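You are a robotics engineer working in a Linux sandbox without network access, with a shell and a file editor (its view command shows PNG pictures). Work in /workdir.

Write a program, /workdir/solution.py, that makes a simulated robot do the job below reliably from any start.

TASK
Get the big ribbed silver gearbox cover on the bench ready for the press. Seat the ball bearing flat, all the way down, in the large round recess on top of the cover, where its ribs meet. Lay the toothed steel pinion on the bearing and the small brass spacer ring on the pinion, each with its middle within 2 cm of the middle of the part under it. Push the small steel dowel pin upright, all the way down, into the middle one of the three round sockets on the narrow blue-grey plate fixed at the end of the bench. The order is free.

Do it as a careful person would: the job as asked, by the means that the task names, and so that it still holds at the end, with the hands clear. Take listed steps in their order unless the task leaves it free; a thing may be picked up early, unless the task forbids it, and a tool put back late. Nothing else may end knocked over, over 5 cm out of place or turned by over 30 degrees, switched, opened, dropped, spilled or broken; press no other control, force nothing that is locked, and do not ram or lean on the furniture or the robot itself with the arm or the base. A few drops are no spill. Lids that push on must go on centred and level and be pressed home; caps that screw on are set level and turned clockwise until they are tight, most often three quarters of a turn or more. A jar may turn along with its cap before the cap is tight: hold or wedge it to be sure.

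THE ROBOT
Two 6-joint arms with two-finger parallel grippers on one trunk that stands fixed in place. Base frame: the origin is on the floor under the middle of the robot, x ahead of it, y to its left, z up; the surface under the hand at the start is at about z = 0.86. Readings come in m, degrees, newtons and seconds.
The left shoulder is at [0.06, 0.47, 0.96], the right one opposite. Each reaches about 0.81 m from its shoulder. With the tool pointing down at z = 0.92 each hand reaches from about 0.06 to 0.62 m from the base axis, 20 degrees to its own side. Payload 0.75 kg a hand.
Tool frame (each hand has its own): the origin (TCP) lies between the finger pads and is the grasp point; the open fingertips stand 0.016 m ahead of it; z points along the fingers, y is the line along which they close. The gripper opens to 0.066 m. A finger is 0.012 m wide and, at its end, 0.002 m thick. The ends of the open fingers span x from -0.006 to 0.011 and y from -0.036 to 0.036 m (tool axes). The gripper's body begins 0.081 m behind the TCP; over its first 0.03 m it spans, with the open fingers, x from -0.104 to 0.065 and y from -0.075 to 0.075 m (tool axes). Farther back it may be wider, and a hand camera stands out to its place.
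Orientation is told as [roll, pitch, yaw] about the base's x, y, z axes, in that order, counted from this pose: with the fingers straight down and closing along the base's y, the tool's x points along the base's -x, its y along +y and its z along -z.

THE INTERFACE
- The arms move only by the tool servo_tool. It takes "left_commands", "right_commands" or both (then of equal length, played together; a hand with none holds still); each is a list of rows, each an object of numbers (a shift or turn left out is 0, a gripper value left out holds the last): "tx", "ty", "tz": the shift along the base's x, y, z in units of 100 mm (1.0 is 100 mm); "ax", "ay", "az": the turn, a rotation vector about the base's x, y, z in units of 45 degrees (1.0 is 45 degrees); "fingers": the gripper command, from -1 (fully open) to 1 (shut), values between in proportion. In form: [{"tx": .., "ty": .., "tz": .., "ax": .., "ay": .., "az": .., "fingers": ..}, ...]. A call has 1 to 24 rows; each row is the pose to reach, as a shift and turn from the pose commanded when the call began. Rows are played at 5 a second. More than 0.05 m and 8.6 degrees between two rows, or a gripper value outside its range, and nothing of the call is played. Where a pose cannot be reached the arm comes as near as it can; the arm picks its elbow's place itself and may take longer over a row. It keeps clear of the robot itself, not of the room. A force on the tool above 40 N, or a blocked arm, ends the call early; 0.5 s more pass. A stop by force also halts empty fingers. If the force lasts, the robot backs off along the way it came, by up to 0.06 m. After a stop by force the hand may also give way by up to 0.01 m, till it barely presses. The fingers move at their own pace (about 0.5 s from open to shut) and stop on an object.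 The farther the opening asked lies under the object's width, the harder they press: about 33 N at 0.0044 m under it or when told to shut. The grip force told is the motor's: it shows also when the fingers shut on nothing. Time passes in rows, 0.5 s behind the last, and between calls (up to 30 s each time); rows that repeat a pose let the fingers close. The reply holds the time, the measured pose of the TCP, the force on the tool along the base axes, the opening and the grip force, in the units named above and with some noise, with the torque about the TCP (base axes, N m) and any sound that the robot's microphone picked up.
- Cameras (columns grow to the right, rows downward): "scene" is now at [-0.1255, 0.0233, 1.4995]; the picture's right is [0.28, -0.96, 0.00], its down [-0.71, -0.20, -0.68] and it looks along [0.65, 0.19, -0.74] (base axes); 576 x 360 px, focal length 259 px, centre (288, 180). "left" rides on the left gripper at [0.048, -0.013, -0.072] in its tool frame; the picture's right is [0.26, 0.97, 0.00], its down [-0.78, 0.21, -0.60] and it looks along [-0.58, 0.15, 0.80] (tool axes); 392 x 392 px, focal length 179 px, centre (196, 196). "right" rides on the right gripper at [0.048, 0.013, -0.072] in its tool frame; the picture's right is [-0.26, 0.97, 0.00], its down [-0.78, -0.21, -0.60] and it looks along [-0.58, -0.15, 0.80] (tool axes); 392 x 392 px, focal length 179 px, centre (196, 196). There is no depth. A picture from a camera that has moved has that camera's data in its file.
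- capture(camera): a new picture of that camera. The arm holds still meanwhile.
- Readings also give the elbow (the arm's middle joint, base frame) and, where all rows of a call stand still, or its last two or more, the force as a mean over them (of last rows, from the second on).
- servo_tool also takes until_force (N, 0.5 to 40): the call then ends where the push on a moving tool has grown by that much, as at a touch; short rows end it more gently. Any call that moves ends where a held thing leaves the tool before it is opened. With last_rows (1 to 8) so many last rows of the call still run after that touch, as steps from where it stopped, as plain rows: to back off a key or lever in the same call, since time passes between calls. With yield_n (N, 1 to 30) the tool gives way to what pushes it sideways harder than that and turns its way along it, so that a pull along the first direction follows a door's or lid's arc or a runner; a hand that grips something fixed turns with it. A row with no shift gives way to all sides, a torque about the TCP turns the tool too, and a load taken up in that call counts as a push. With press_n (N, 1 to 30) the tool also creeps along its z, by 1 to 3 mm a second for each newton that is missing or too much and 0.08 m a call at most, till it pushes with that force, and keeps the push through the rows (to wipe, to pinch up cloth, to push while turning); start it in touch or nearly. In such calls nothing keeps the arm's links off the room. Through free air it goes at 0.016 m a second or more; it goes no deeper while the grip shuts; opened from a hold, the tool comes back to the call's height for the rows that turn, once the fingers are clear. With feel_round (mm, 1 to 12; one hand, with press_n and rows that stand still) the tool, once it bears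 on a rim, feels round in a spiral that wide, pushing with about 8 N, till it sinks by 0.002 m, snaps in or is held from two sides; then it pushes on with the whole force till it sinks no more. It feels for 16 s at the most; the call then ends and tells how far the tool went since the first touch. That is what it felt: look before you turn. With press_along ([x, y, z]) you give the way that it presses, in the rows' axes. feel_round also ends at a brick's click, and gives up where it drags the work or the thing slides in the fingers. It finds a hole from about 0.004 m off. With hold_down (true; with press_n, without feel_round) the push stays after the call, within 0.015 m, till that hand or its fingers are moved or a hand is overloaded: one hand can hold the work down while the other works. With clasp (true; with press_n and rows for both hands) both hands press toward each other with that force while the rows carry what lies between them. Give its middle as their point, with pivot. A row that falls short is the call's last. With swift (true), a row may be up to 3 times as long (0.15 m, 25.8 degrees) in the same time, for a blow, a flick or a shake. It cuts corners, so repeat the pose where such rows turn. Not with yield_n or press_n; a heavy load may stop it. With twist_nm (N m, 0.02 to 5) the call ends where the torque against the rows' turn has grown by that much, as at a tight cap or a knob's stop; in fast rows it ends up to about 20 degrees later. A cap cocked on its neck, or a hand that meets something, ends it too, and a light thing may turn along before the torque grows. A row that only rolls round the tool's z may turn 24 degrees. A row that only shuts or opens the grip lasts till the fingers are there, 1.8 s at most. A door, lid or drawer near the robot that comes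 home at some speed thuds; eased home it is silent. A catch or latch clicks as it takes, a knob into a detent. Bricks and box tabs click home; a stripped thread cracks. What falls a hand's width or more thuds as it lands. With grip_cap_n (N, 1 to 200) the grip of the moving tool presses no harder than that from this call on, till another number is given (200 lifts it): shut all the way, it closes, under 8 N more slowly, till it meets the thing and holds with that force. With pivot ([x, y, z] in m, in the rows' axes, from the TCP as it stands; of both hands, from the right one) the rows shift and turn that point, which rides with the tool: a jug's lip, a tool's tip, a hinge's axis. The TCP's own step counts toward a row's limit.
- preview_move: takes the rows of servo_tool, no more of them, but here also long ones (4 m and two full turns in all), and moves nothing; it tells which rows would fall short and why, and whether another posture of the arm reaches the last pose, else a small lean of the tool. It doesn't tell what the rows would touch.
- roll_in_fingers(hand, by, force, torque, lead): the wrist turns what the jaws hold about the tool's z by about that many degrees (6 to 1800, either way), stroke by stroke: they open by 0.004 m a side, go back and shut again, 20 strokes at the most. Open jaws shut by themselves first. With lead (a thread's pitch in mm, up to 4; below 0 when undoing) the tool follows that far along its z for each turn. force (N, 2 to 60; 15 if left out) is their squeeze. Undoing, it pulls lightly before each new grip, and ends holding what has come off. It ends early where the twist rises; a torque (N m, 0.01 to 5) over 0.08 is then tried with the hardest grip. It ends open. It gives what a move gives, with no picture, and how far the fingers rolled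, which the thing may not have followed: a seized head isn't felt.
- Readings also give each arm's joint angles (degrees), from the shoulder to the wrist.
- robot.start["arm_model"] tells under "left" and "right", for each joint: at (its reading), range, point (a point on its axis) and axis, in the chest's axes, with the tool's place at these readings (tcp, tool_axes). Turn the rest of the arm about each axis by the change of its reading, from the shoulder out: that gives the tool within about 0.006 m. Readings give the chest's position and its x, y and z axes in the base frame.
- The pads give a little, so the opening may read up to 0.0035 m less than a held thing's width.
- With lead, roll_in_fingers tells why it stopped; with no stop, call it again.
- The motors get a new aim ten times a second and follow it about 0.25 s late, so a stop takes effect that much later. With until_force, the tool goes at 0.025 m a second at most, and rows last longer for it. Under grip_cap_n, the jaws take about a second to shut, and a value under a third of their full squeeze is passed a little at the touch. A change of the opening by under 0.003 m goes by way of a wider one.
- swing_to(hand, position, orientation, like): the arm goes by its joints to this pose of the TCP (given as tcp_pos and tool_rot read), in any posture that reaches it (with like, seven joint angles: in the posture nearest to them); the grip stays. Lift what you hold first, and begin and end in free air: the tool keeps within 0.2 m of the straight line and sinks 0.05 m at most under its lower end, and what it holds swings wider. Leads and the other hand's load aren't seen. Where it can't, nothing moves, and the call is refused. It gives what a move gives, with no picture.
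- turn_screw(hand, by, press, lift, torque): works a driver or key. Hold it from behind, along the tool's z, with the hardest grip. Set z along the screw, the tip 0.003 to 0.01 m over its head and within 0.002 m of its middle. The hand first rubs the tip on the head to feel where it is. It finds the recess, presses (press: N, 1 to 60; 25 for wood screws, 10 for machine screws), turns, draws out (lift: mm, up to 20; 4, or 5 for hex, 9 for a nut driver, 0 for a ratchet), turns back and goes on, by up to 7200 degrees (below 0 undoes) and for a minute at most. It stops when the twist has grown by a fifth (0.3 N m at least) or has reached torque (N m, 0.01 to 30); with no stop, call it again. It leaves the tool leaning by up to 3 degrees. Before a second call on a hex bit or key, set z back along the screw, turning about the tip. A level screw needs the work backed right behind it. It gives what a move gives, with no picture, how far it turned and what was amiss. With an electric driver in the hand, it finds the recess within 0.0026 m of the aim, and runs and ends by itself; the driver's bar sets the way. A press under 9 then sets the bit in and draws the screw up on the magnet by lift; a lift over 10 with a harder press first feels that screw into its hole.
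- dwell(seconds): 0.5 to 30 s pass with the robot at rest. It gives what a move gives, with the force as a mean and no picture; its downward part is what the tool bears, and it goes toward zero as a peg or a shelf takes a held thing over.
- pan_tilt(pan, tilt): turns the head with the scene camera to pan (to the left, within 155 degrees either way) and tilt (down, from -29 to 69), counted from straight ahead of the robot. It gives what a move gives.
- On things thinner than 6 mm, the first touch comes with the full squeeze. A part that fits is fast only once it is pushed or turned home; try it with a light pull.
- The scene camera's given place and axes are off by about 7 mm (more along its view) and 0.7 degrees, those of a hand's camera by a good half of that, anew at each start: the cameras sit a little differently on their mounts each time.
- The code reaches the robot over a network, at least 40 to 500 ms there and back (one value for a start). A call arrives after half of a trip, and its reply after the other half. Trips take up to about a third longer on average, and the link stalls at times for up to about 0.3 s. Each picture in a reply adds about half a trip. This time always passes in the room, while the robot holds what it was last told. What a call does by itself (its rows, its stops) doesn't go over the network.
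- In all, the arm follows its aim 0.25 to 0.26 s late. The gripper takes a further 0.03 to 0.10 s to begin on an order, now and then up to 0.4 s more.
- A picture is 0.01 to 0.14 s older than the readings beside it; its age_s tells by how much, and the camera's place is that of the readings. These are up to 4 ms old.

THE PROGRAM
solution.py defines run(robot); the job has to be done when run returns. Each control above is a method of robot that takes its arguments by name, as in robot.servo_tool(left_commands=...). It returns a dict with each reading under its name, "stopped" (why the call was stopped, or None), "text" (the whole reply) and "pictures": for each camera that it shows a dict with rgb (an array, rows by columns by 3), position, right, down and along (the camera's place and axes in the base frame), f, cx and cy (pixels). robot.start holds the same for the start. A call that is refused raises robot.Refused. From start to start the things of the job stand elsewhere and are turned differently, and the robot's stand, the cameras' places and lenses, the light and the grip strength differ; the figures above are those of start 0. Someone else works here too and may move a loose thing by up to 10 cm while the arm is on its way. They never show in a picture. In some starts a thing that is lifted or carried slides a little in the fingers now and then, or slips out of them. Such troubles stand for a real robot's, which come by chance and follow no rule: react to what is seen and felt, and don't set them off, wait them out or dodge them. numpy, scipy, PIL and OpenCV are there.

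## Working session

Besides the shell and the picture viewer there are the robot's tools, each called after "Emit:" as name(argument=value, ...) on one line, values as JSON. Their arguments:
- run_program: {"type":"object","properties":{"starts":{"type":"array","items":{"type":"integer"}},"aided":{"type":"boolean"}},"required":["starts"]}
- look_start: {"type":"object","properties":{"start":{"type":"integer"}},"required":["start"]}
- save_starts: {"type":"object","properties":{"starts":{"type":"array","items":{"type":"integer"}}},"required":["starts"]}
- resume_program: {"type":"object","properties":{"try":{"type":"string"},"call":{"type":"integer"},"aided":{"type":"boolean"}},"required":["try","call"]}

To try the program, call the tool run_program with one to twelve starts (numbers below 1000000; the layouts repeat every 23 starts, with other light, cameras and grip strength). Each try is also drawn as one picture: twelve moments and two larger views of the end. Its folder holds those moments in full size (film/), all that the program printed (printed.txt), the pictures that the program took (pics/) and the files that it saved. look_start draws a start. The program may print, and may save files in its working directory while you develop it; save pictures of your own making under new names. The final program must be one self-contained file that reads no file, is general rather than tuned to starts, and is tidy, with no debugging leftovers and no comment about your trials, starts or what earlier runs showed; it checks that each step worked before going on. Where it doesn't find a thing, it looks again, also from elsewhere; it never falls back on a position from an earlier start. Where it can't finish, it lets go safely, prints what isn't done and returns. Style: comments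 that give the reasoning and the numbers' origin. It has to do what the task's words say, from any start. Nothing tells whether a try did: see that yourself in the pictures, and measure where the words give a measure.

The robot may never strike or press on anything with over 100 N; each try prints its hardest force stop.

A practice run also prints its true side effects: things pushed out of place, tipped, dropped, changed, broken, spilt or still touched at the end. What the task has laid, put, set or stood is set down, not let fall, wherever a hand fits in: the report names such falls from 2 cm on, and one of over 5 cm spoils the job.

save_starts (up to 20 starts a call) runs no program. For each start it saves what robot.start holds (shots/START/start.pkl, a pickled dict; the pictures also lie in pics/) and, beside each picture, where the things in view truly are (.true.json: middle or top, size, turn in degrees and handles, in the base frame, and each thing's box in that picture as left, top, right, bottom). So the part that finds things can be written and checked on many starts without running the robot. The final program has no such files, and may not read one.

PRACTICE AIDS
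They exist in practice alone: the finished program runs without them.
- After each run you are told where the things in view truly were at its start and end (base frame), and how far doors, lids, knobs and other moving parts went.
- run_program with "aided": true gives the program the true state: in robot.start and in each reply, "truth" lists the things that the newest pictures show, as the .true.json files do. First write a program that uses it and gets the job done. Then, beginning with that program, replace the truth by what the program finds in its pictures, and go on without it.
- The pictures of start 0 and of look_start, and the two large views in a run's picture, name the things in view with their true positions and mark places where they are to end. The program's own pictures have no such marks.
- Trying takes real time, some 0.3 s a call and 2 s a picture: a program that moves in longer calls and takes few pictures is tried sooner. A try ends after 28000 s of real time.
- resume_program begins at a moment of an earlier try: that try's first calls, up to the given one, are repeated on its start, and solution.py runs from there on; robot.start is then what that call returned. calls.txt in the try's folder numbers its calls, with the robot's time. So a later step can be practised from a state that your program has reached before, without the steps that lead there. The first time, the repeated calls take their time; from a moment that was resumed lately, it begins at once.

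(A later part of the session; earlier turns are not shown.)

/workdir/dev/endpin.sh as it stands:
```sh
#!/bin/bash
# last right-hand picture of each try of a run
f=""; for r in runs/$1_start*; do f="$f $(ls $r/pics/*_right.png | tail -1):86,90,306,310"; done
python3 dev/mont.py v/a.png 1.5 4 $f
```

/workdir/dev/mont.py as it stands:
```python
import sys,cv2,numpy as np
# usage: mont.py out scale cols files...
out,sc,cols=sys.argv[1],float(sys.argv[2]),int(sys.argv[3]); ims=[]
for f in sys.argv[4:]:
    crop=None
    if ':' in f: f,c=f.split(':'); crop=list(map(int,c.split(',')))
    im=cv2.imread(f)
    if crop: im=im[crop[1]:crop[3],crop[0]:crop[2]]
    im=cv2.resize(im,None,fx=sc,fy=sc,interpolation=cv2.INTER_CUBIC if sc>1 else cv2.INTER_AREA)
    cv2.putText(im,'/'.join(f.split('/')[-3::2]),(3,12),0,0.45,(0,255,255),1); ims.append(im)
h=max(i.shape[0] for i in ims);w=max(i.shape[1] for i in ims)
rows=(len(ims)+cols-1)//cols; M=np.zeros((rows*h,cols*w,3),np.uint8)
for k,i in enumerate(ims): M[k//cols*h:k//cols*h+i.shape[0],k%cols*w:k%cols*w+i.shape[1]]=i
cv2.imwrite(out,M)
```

Emit:
run_program(starts=[212,213,214,215,216,217,218,219,220,221,222,223])

```text
start 212: the program ran to its end; ended at 311 s after 148 calls; force stops 0; side effects: none; picture: runs/045_start212/film.png
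truly, at the start (base frame, m): ball bearing middle [0.28, 0.171, 0.868], turned 82.0 degrees; cover bearing seat top [0.57, 0.22, 0.911], turned -44.0 degrees; steel pinion middle [0.322, 0.277, 0.871], turned -49.0 degrees; twelve millimetre brass spacer middle [0.318, -0.048, 0.866], turned 48.0 degrees; dowel pin middle [0.445, -0.06, 0.866], turned -90.0 degrees; middle dowel socket top [0.63, -0.15, 0.868], turned -90.0 degrees; gearbox cover middle [0.575, 0.171, 0.895], turned -90.0 degrees; upper bench drawer middle [0.439, 0.147, 0.713], slid to 0.0 (shut 0.0, open 0.38)
truly, at the end (base frame, m): ball bearing middle [0.57, 0.22, 0.92], turned 111.0 degrees; cover bearing seat top [0.57, 0.22, 0.911], turned -44.0 degrees; steel pinion middle [0.572, 0.218, 0.94], turned -36.0 degrees; twelve millimetre brass spacer middle [0.57, 0.219, 0.957], turned 91.0 degrees; middle dowel socket top [0.63, -0.15, 0.868], turned -90.0 degrees; sponge middle [0.45, 0.55, 0.876]
truly, parts that move: upper bench drawer slides from 0 (shut) to 380 (open) mm: 0 at the start, 0 to 0 on the way, 0 at the end; gauge plunger slides from 0 (shut) to 35 (open) mm: -0 at the start, -0 to -0 on the way, -0 at the end; lower bench drawer slides from 0 (shut) to 380 (open) mm: 0 at the start, 0 to 0 on the way, 0 at the end
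not done: nothing

start 213: the program ran to its end; ended at 408 s after 176 calls; force stops 0; side effects: none; picture: runs/045_start213/film.png
truly, at the start (base frame, m): ball bearing middle [0.316, 0.148, 0.868], turned 56.0 degrees; cover bearing seat top [0.57, 0.22, 0.911], turned -44.0 degrees; steel pinion middle [0.356, 0.362, 0.871], turned -79.0 degrees; twelve millimetre brass spacer middle [0.273, 0.02, 0.866], turned -17.0 degrees; dowel pin middle [0.445, -0.06, 0.866], turned -90.0 degrees; middle dowel socket top [0.63, -0.15, 0.868], turned -90.0 degrees; gearbox cover middle [0.575, 0.171, 0.895], turned -90.0 degrees; upper bench drawer middle [0.439, 0.147, 0.713], slid to 0.0 (shut 0.0, open 0.38)
truly, at the end (base frame, m): ball bearing middle [0.57, 0.22, 0.92], turned 105.0 degrees; cover bearing seat top [0.57, 0.22, 0.911], turned -44.0 degrees; steel pinion middle [0.572, 0.22, 0.94], turned -83.0 degrees; twelve millimetre brass spacer middle [0.57, 0.22, 0.957], turned 19.0 degrees; middle dowel socket top [0.63, -0.15, 0.868], turned -90.0 degrees; sponge middle [0.45, 0.55, 0.876]
truly, parts that move: upper bench drawer slides from 0 (shut) to 380 (open) mm: 0 at the start, 0 to 0 on the way, 0 at the end; gauge plunger slides from 0 (shut) to 35 (open) mm: -0 at the start, -0 to -0 on the way, -0 at the end; lower bench drawer slides from 0 (shut) to 380 (open) mm: 0 at the start, 0 to 0 on the way, 0 at the end
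the ball bearing is not where it was
the right arm was stopped: stopped in row 8 (right hand): the held thing left the tool; the commanded pose is now the measured one
not done: nothing

start 214: the program ran to its end; ended at 378 s after 165 calls; force stops 0; side effects: none; picture: runs/045_start214/film.png
truly, at the start (base frame, m): ball bearing middle [0.291, 0.13, 0.868], turned -8.0 degrees; cover bearing seat top [0.52, 0.17, 0.911], turned -44.0 degrees; steel pinion middle [0.274, 0.264, 0.871], turned 34.0 degrees; twelve millimetre brass spacer middle [0.246, -0.074, 0.866], turned 150.0 degrees; dowel pin middle [0.395, -0.11, 0.866], turned -90.0 degrees; middle dowel socket top [0.58, -0.2, 0.868], turned -90.0 degrees; gearbox cover middle [0.525, 0.121, 0.895], turned -90.0 degrees; sponge middle [0.4, 0.5, 0.876]; upper bench drawer middle [0.389, 0.097, 0.713], slid to 0.0 (shut 0.0, open 0.38)
truly, at the end (base frame, m): ball bearing middle [0.52, 0.17, 0.92], turned 23.0 degrees; cover bearing seat top [0.52, 0.17, 0.911], turned -44.0 degrees; steel pinion middle [0.521, 0.171, 0.94], turned 48.0 degrees; twelve millimetre brass spacer middle [0.519, 0.17, 0.957], turned 179.0 degrees; middle dowel socket top [0.58, -0.2, 0.868], turned -90.0 degrees; sponge middle [0.4, 0.5, 0.876]; gauge plunger middle [0.7, 0.53, 1.006], slid to -0.0 (shut 0.0, open 0.035)
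truly, parts that move: upper bench drawer slides from 0 (shut) to 380 (open) mm: 0 at the start, 0 to 0 on the way, 0 at the end; gauge plunger slides from 0 (shut) to 35 (open) mm: -0 at the start, -0 to -0 on the way, -0 at the end; lower bench drawer slides from 0 (shut) to 380 (open) mm: 0 at the start, 0 to 0 on the way, 0 at the end
not done: nothing

start 215: the program ran to its end; ended at 357 s after 165 calls; force stops 0; side effects: none; picture: runs/045_start215/film.png
truly, at the start (base frame, m): ball bearing middle [0.299, 0.178, 0.868], turned 143.0 degrees; cover bearing seat top [0.57, 0.22, 0.911], turned -44.0 degrees; steel pinion middle [0.347, 0.41, 0.871], turned 114.0 degrees; twelve millimetre brass spacer middle [0.375, 0.004, 0.866], turned -122.0 degrees; dowel pin middle [0.445, -0.06, 0.866], turned -90.0 degrees; middle dowel socket top [0.63, -0.15, 0.868], turned -90.0 degrees; gearbox cover middle [0.575, 0.171, 0.895], turned -90.0 degrees; upper bench drawer middle [0.439, 0.147, 0.713], slid to 0.0 (shut 0.0, open 0.38)
truly, at the end (base frame, m): ball bearing middle [0.57, 0.22, 0.92], turned 164.0 degrees; cover bearing seat top [0.57, 0.22, 0.911], turned -44.0 degrees; steel pinion middle [0.571, 0.217, 0.94], turned 103.0 degrees; twelve millimetre brass spacer middle [0.568, 0.22, 0.957], turned -86.0 degrees; middle dowel socket top [0.63, -0.15, 0.868], turned -90.0 degrees; sponge middle [0.45, 0.55, 0.876]
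truly, parts that move: upper bench drawer slides from 0 (shut) to 380 (open) mm: 0 at the start, 0 to 0 on the way, 0 at the end; gauge plunger slides from 0 (shut) to 35 (open) mm: -0 at the start, -0 to -0 on the way, -0 at the end; lower bench drawer slides from 0 (shut) to 380 (open) mm: 0 at the start, 0 to 0 on the way, 0 at the end
the ball bearing is not where it was
not done: nothing

start 216: the program ran to its end; ended at 353 s after 179 calls; force stops 0; side effects: none; picture: runs/045_start216/film.png
truly, at the start (base frame, m): ball bearing middle [0.281, 0.204, 0.868], turned -1.0 degrees; cover bearing seat top [0.57, 0.22, 0.911], turned -44.0 degrees; steel pinion middle [0.313, 0.389, 0.871], turned 14.0 degrees; twelve millimetre brass spacer middle [0.352, -0.087, 0.866], turned -42.0 degrees; dowel pin middle [0.445, -0.06, 0.866], turned -90.0 degrees; middle dowel socket top [0.63, -0.15, 0.868], turned -90.0 degrees; gearbox cover middle [0.575, 0.171, 0.895], turned -90.0 degrees; sponge middle [0.45, 0.55, 0.876]; upper bench drawer middle [0.439, 0.147, 0.713], slid to 0.0 (shut 0.0, open 0.38)
truly, at the end (base frame, m): ball bearing middle [0.57, 0.22, 0.92], turned 27.0 degrees; cover bearing seat top [0.57, 0.22, 0.911], turned -44.0 degrees; steel pinion middle [0.569, 0.22, 0.94], turned 8.0 degrees; twelve millimetre brass spacer middle [0.569, 0.22, 0.957], turned -6.0 degrees; middle dowel socket top [0.63, -0.15, 0.868], turned -90.0 degrees; sponge middle [0.45, 0.55, 0.876]
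truly, parts that move: upper bench drawer slides from 0 (shut) to 380 (open) mm: 0 at the start, 0 to 0 on the way, 0 at the end; gauge plunger slides from 0 (shut) to 35 (open) mm: -0 at the start, -0 to -0 on the way, -0 at the end; lower bench drawer slides from 0 (shut) to 380 (open) mm: 0 at the start, 0 to 0 on the way, 0 at the end
not done: nothing

start 217: the program ran to its end; ended at 697 s after 369 calls; force stops 0; side effects: none; picture: runs/045_start217/film.png
truly, at the start (base frame, m): ball bearing middle [0.316, 0.198, 0.868], turned -166.0 degrees; cover bearing seat top [0.57, 0.22, 0.911], turned -44.0 degrees; steel pinion middle [0.367, 0.335, 0.871], turned -177.0 degrees; twelve millimetre brass spacer middle [0.305, -0.027, 0.866], turned -22.0 degrees; dowel pin middle [0.445, -0.06, 0.866], turned -90.0 degrees; middle dowel socket top [0.63, -0.15, 0.868], turned -90.0 degrees; gearbox cover middle [0.575, 0.171, 0.895], turned -90.0 degrees; sponge middle [0.45, 0.55, 0.876]; upper bench drawer middle [0.439, 0.147, 0.713], slid to 0.0 (shut 0.0, open 0.38)
truly, at the end (base frame, m): ball bearing middle [0.57, 0.22, 0.92], turned -148.0 degrees; cover bearing seat top [0.57, 0.22, 0.911], turned -44.0 degrees; steel pinion middle [0.569, 0.221, 0.94], turned -176.0 degrees; twelve millimetre brass spacer middle [0.568, 0.22, 0.957], turned 9.0 degrees; middle dowel socket top [0.63, -0.15, 0.868], turned -90.0 degrees; sponge middle [0.45, 0.55, 0.876]
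truly, parts that move: upper bench drawer slides from 0 (shut) to 380 (open) mm: 0 at the start, 0 to 0 on the way, 0 at the end; gauge plunger slides from 0 (shut) to 35 (open) mm: -0 at the start, -0 to -0 on the way, -0 at the end; lower bench drawer slides from 0 (shut) to 380 (open) mm: 0 at the start, 0 to 0 on the way, 0 at the end
the dowel pin does not go into its socket
the right arm was stopped: stopped in row 8 (right hand): the held thing left the tool; the commanded pose is now the measured one
not done: nothing

start 218: the program ran to its end; ended at 434 s after 183 calls; force stops 0; side effects: none; picture: runs/045_start218/film.png
truly, at the start (base frame, m): ball bearing middle [0.363, 0.16, 0.868], turned -86.0 degrees; cover bearing seat top [0.57, 0.22, 0.911], turned -44.0 degrees; steel pinion middle [0.333, 0.374, 0.871], turned 71.0 degrees; twelve millimetre brass spacer middle [0.271, 0.057, 0.866], turned 18.0 degrees; dowel pin middle [0.445, -0.06, 0.866], turned -90.0 degrees; middle dowel socket top [0.63, -0.15, 0.868], turned -90.0 degrees; gearbox cover middle [0.575, 0.171, 0.895], turned -90.0 degrees; upper bench drawer middle [0.439, 0.147, 0.713], slid to 0.0 (shut 0.0, open 0.38)
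truly, at the end (base frame, m): ball bearing middle [0.57, 0.22, 0.92], turned -65.0 degrees; cover bearing seat top [0.57, 0.22, 0.911], turned -44.0 degrees; steel pinion middle [0.571, 0.218, 0.94], turned 63.0 degrees; twelve millimetre brass spacer middle [0.57, 0.22, 0.957], turned 53.0 degrees; middle dowel socket top [0.63, -0.15, 0.868], turned -90.0 degrees; sponge middle [0.45, 0.55, 0.876]
truly, parts that move: upper bench drawer slides from 0 (shut) to 380 (open) mm: 0 at the start, 0 to 0 on the way, 0 at the end; gauge plunger slides from 0 (shut) to 35 (open) mm: -0 at the start, -0 to -0 on the way, -0 at the end; lower bench drawer slides from 0 (shut) to 380 (open) mm: 0 at the start, 0 to 0 on the way, 0 at the end
not done: nothing

start 219: the program ran to its end; ended at 400 s after 175 calls; force stops 0; side effects: none; picture: runs/045_start219/film.png
truly, at the start (base frame, m): ball bearing middle [0.308, 0.162, 0.868], turned 55.0 degrees; cover bearing seat top [0.57, 0.22, 0.911], turned -44.0 degrees; steel pinion middle [0.318, 0.404, 0.871], turned -134.0 degrees; twelve millimetre brass spacer middle [0.321, 0.066, 0.866], turned 10.0 degrees; dowel pin middle [0.445, -0.06, 0.866], turned -90.0 degrees; middle dowel socket top [0.63, -0.15, 0.868], turned -90.0 degrees; gearbox cover middle [0.575, 0.171, 0.895], turned -90.0 degrees; sponge middle [0.45, 0.55, 0.876]; upper bench drawer middle [0.439, 0.147, 0.713], slid to 0.0 (shut 0.0, open 0.38)
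truly, at the end (base frame, m): ball bearing middle [0.57, 0.22, 0.92], turned 79.0 degrees; cover bearing seat top [0.57, 0.22, 0.911], turned -44.0 degrees; steel pinion middle [0.569, 0.22, 0.94], turned -147.0 degrees; twelve millimetre brass spacer middle [0.568, 0.22, 0.957], turned 50.0 degrees; middle dowel socket top [0.63, -0.15, 0.868], turned -90.0 degrees; sponge middle [0.45, 0.55, 0.876]
truly, parts that move: upper bench drawer slides from 0 (shut) to 380 (open) mm: 0 at the start, 0 to 0 on the way, 0 at the end; gauge plunger slides from 0 (shut) to 35 (open) mm: -0 at the start, -0 to -0 on the way, -0 at the end; lower bench drawer slides from 0 (shut) to 380 (open) mm: 0 at the start, 0 to 0 on the way, 0 at the end
the spacer ring is not where it was
not done: nothing

start 220: the program ran to its end; ended at 368 s after 153 calls; force stops 0; side effects: none; picture: runs/045_start220/film.png
truly, at the start (base frame, m): ball bearing middle [0.306, 0.073, 0.868], turned 153.0 degrees; cover bearing seat top [0.52, 0.17, 0.911], turned -44.0 degrees; steel pinion middle [0.271, 0.233, 0.871], turned 123.0 degrees; twelve millimetre brass spacer middle [0.215, 0.087, 0.866], turned 90.0 degrees; dowel pin middle [0.395, -0.11, 0.866], turned -90.0 degrees; middle dowel socket top [0.58, -0.2, 0.868], turned -90.0 degrees; gearbox cover middle [0.525, 0.121, 0.895], turned -90.0 degrees; sponge middle [0.4, 0.5, 0.876]; upper bench drawer middle [0.389, 0.097, 0.713], slid to 0.0 (shut 0.0, open 0.38)
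truly, at the end (base frame, m): ball bearing middle [0.52, 0.17, 0.92], turned -175.0 degrees; cover bearing seat top [0.52, 0.17, 0.911], turned -44.0 degrees; steel pinion middle [0.521, 0.169, 0.94], turned 138.0 degrees; twelve millimetre brass spacer middle [0.518, 0.17, 0.957], turned 131.0 degrees; dowel pin middle [0.58, -0.201, 0.893], turned 100.0 degrees; middle dowel socket top [0.58, -0.2, 0.868], turned -90.0 degrees; sponge middle [0.4, 0.5, 0.876]; gauge plunger middle [0.7, 0.53, 1.006], slid to -0.0 (shut 0.0, open 0.035)
truly, parts that move: upper bench drawer slides from 0 (shut) to 380 (open) mm: 0 at the start, 0 to 0 on the way, 0 at the end; gauge plunger slides from 0 (shut) to 35 (open) mm: -0 at the start, -0 to -0 on the way, -0 at the end; lower bench drawer slides from 0 (shut) to 380 (open) mm: 0 at the start, 0 to 0 on the way, 0 at the end
not done: nothing

start 221: the program ran to its end; ended at 348 s after 164 calls; force stops 0; side effects: none; picture: runs/045_start221/film.png
truly, at the start (base frame, m): ball bearing middle [0.316, 0.212, 0.868], turned 164.0 degrees; cover bearing seat top [0.57, 0.22, 0.911], turned -44.0 degrees; steel pinion middle [0.345, 0.326, 0.871], turned -91.0 degrees; twelve millimetre brass spacer middle [0.283, 0.068, 0.866], turned 164.0 degrees; dowel pin middle [0.445, -0.06, 0.866], turned -90.0 degrees; middle dowel socket top [0.63, -0.15, 0.868], turned -90.0 degrees; gearbox cover middle [0.575, 0.171, 0.895], turned -90.0 degrees; sponge middle [0.45, 0.55, 0.876]; upper bench drawer middle [0.439, 0.147, 0.713], slid to 0.0 (shut 0.0, open 0.38)
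truly, at the end (base frame, m): ball bearing middle [0.57, 0.22, 0.92], turned -170.0 degrees; cover bearing seat top [0.57, 0.22, 0.911], turned -44.0 degrees; steel pinion middle [0.569, 0.22, 0.94], turned -91.0 degrees; twelve millimetre brass spacer middle [0.569, 0.221, 0.957], turned -158.0 degrees; middle dowel socket top [0.63, -0.15, 0.868], turned -90.0 degrees; sponge middle [0.45, 0.55, 0.876]
truly, parts that move: upper bench drawer slides from 0 (shut) to 380 (open) mm: 0 at the start, 0 to 0 on the way, 0 at the end; gauge plunger slides from 0 (shut) to 35 (open) mm: -0 at the start, -0 to -0 on the way, -0 at the end; lower bench drawer slides from 0 (shut) to 380 (open) mm: 0 at the start, 0 to 0 on the way, 0 at the end
the ball bearing is not where it was
not done: nothing

start 222: the program ran to its end; ended at 557 s after 227 calls; force stops 0; side effects: none; picture: runs/045_start222/film.png
truly, at the start (base frame, m): ball bearing middle [0.336, 0.08, 0.868], turned 111.0 degrees; cover bearing seat top [0.57, 0.22, 0.911], turned -44.0 degrees; steel pinion middle [0.318, 0.411, 0.871], turned 57.0 degrees; twelve millimetre brass spacer middle [0.341, -0.034, 0.866], turned -150.0 degrees; dowel pin middle [0.445, -0.06, 0.866], turned -90.0 degrees; middle dowel socket top [0.63, -0.15, 0.868], turned -90.0 degrees; gearbox cover middle [0.575, 0.171, 0.895], turned -90.0 degrees; sponge middle [0.45, 0.55, 0.876]; upper bench drawer middle [0.439, 0.147, 0.713], slid to 0.0 (shut 0.0, open 0.38)
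truly, at the end (base frame, m): ball bearing middle [0.57, 0.22, 0.92], turned 142.0 degrees; cover bearing seat top [0.57, 0.22, 0.911], turned -44.0 degrees; steel pinion middle [0.57, 0.219, 0.94], turned 59.0 degrees; twelve millimetre brass spacer middle [0.567, 0.219, 0.957], turned -116.0 degrees; dowel pin middle [0.63, -0.15, 0.893], turned 27.0 degrees; middle dowel socket top [0.63, -0.15, 0.868], turned -90.0 degrees; sponge middle [0.45, 0.55, 0.876]
truly, parts that move: upper bench drawer slides from 0 (shut) to 380 (open) mm: 0 at the start, 0 to 0 on the way, 0 at the end; gauge plunger slides from 0 (shut) to 35 (open) mm: -0 at the start, -0 to -0 on the way, -0 at the end; lower bench drawer slides from 0 (shut) to 380 (open) mm: 0 at the start, 0 to 0 on the way, 0 at the end
the ball bearing is not where it was
the left arm was stopped: stopped in row 8 (left hand): the held thing left the tool; the commanded pose is now the measured one
the right arm was stopped: stopped in row 20 (right hand): the held thing left the tool; the commanded pose is now the measured one
not done: nothing

start 223: the program ran to its end; ended at 595 s after 330 calls; force stops 0; side effects: none; picture: runs/045_start223/film.png
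truly, at the start (base frame, m): ball bearing middle [0.285, 0.165, 0.868], turned -109.0 degrees; cover bearing seat top [0.57, 0.22, 0.911], turned -44.0 degrees; steel pinion middle [0.302, 0.327, 0.871], turned 58.0 degrees; twelve millimetre brass spacer middle [0.307, -0.111, 0.866], turned 113.0 degrees; dowel pin middle [0.445, -0.06, 0.866], turned -90.0 degrees; middle dowel socket top [0.63, -0.15, 0.868], turned -90.0 degrees; gearbox cover middle [0.575, 0.171, 0.895], turned -90.0 degrees
truly, at the end (base frame, m): ball bearing middle [0.57, 0.22, 0.92], turned -77.0 degrees; cover bearing seat top [0.57, 0.22, 0.911], turned -44.0 degrees; steel pinion middle [0.571, 0.218, 0.94], turned 62.0 degrees; twelve millimetre brass spacer middle [0.569, 0.22, 0.957], turned 160.0 degrees; middle dowel socket top [0.63, -0.15, 0.868], turned -90.0 degrees; sponge middle [0.45, 0.55, 0.876]
truly, parts that move: upper bench drawer slides from 0 (shut) to 380 (open) mm: 0 at the start, 0 to 0 on the way, 0 at the end; gauge plunger slides from 0 (shut) to 35 (open) mm: -0 at the start, -0 to -0 on the way, -0 at the end; lower bench drawer slides from 0 (shut) to 380 (open) mm: 0 at the start, 0 to 0 on the way, 0 at the end
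the dowel pin does not go into its socket
not done: nothing
```

```bash
cd /workdir; dev/endpin.sh 045; cmp solution.py dev/good043.py && echo same
```

```text
same
```

View /workdir/v/a.png

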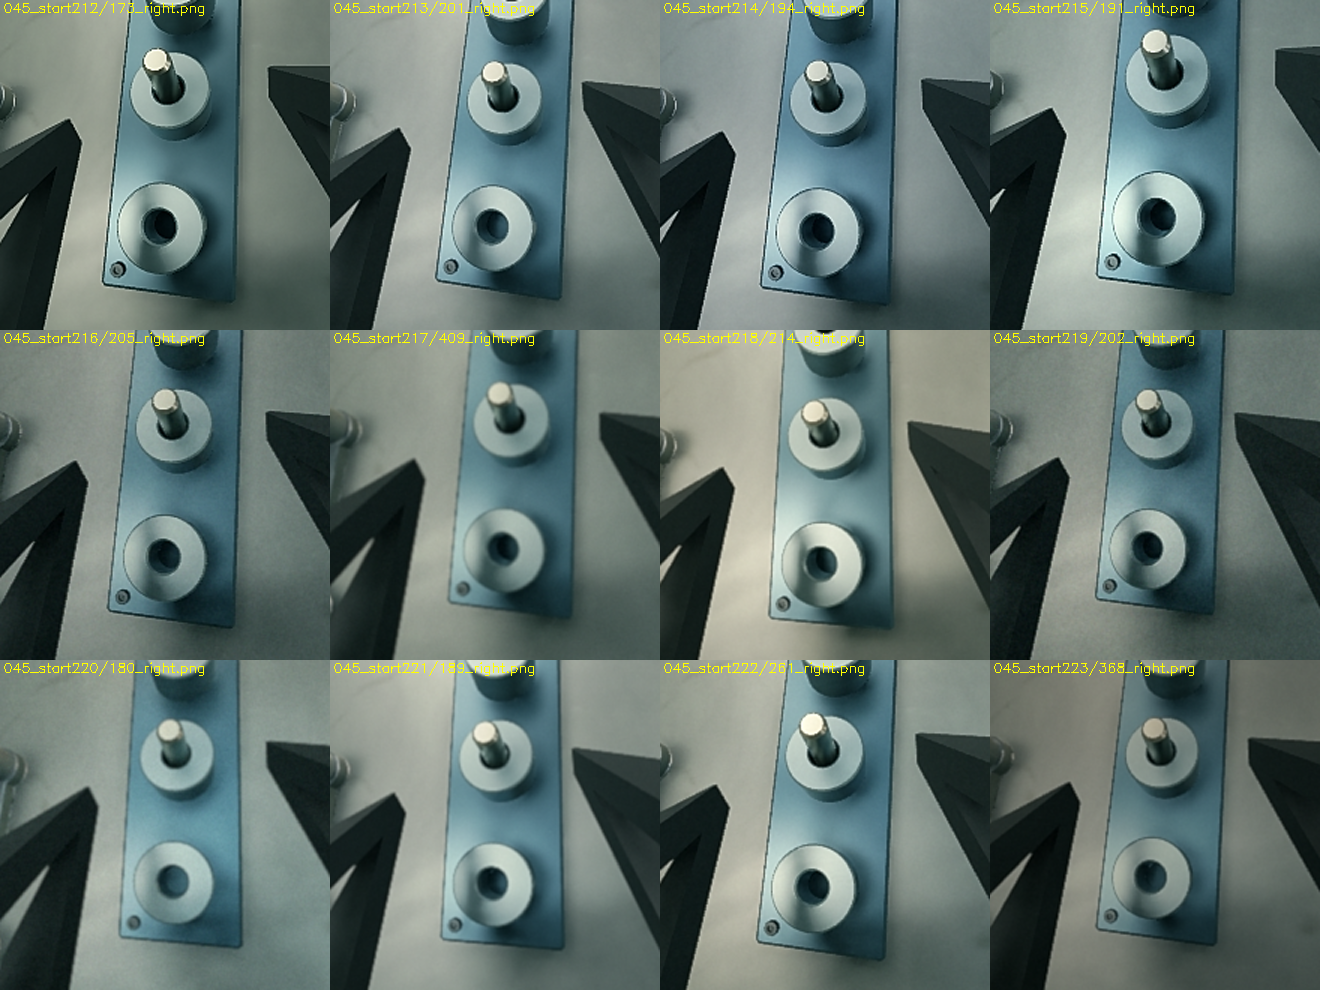

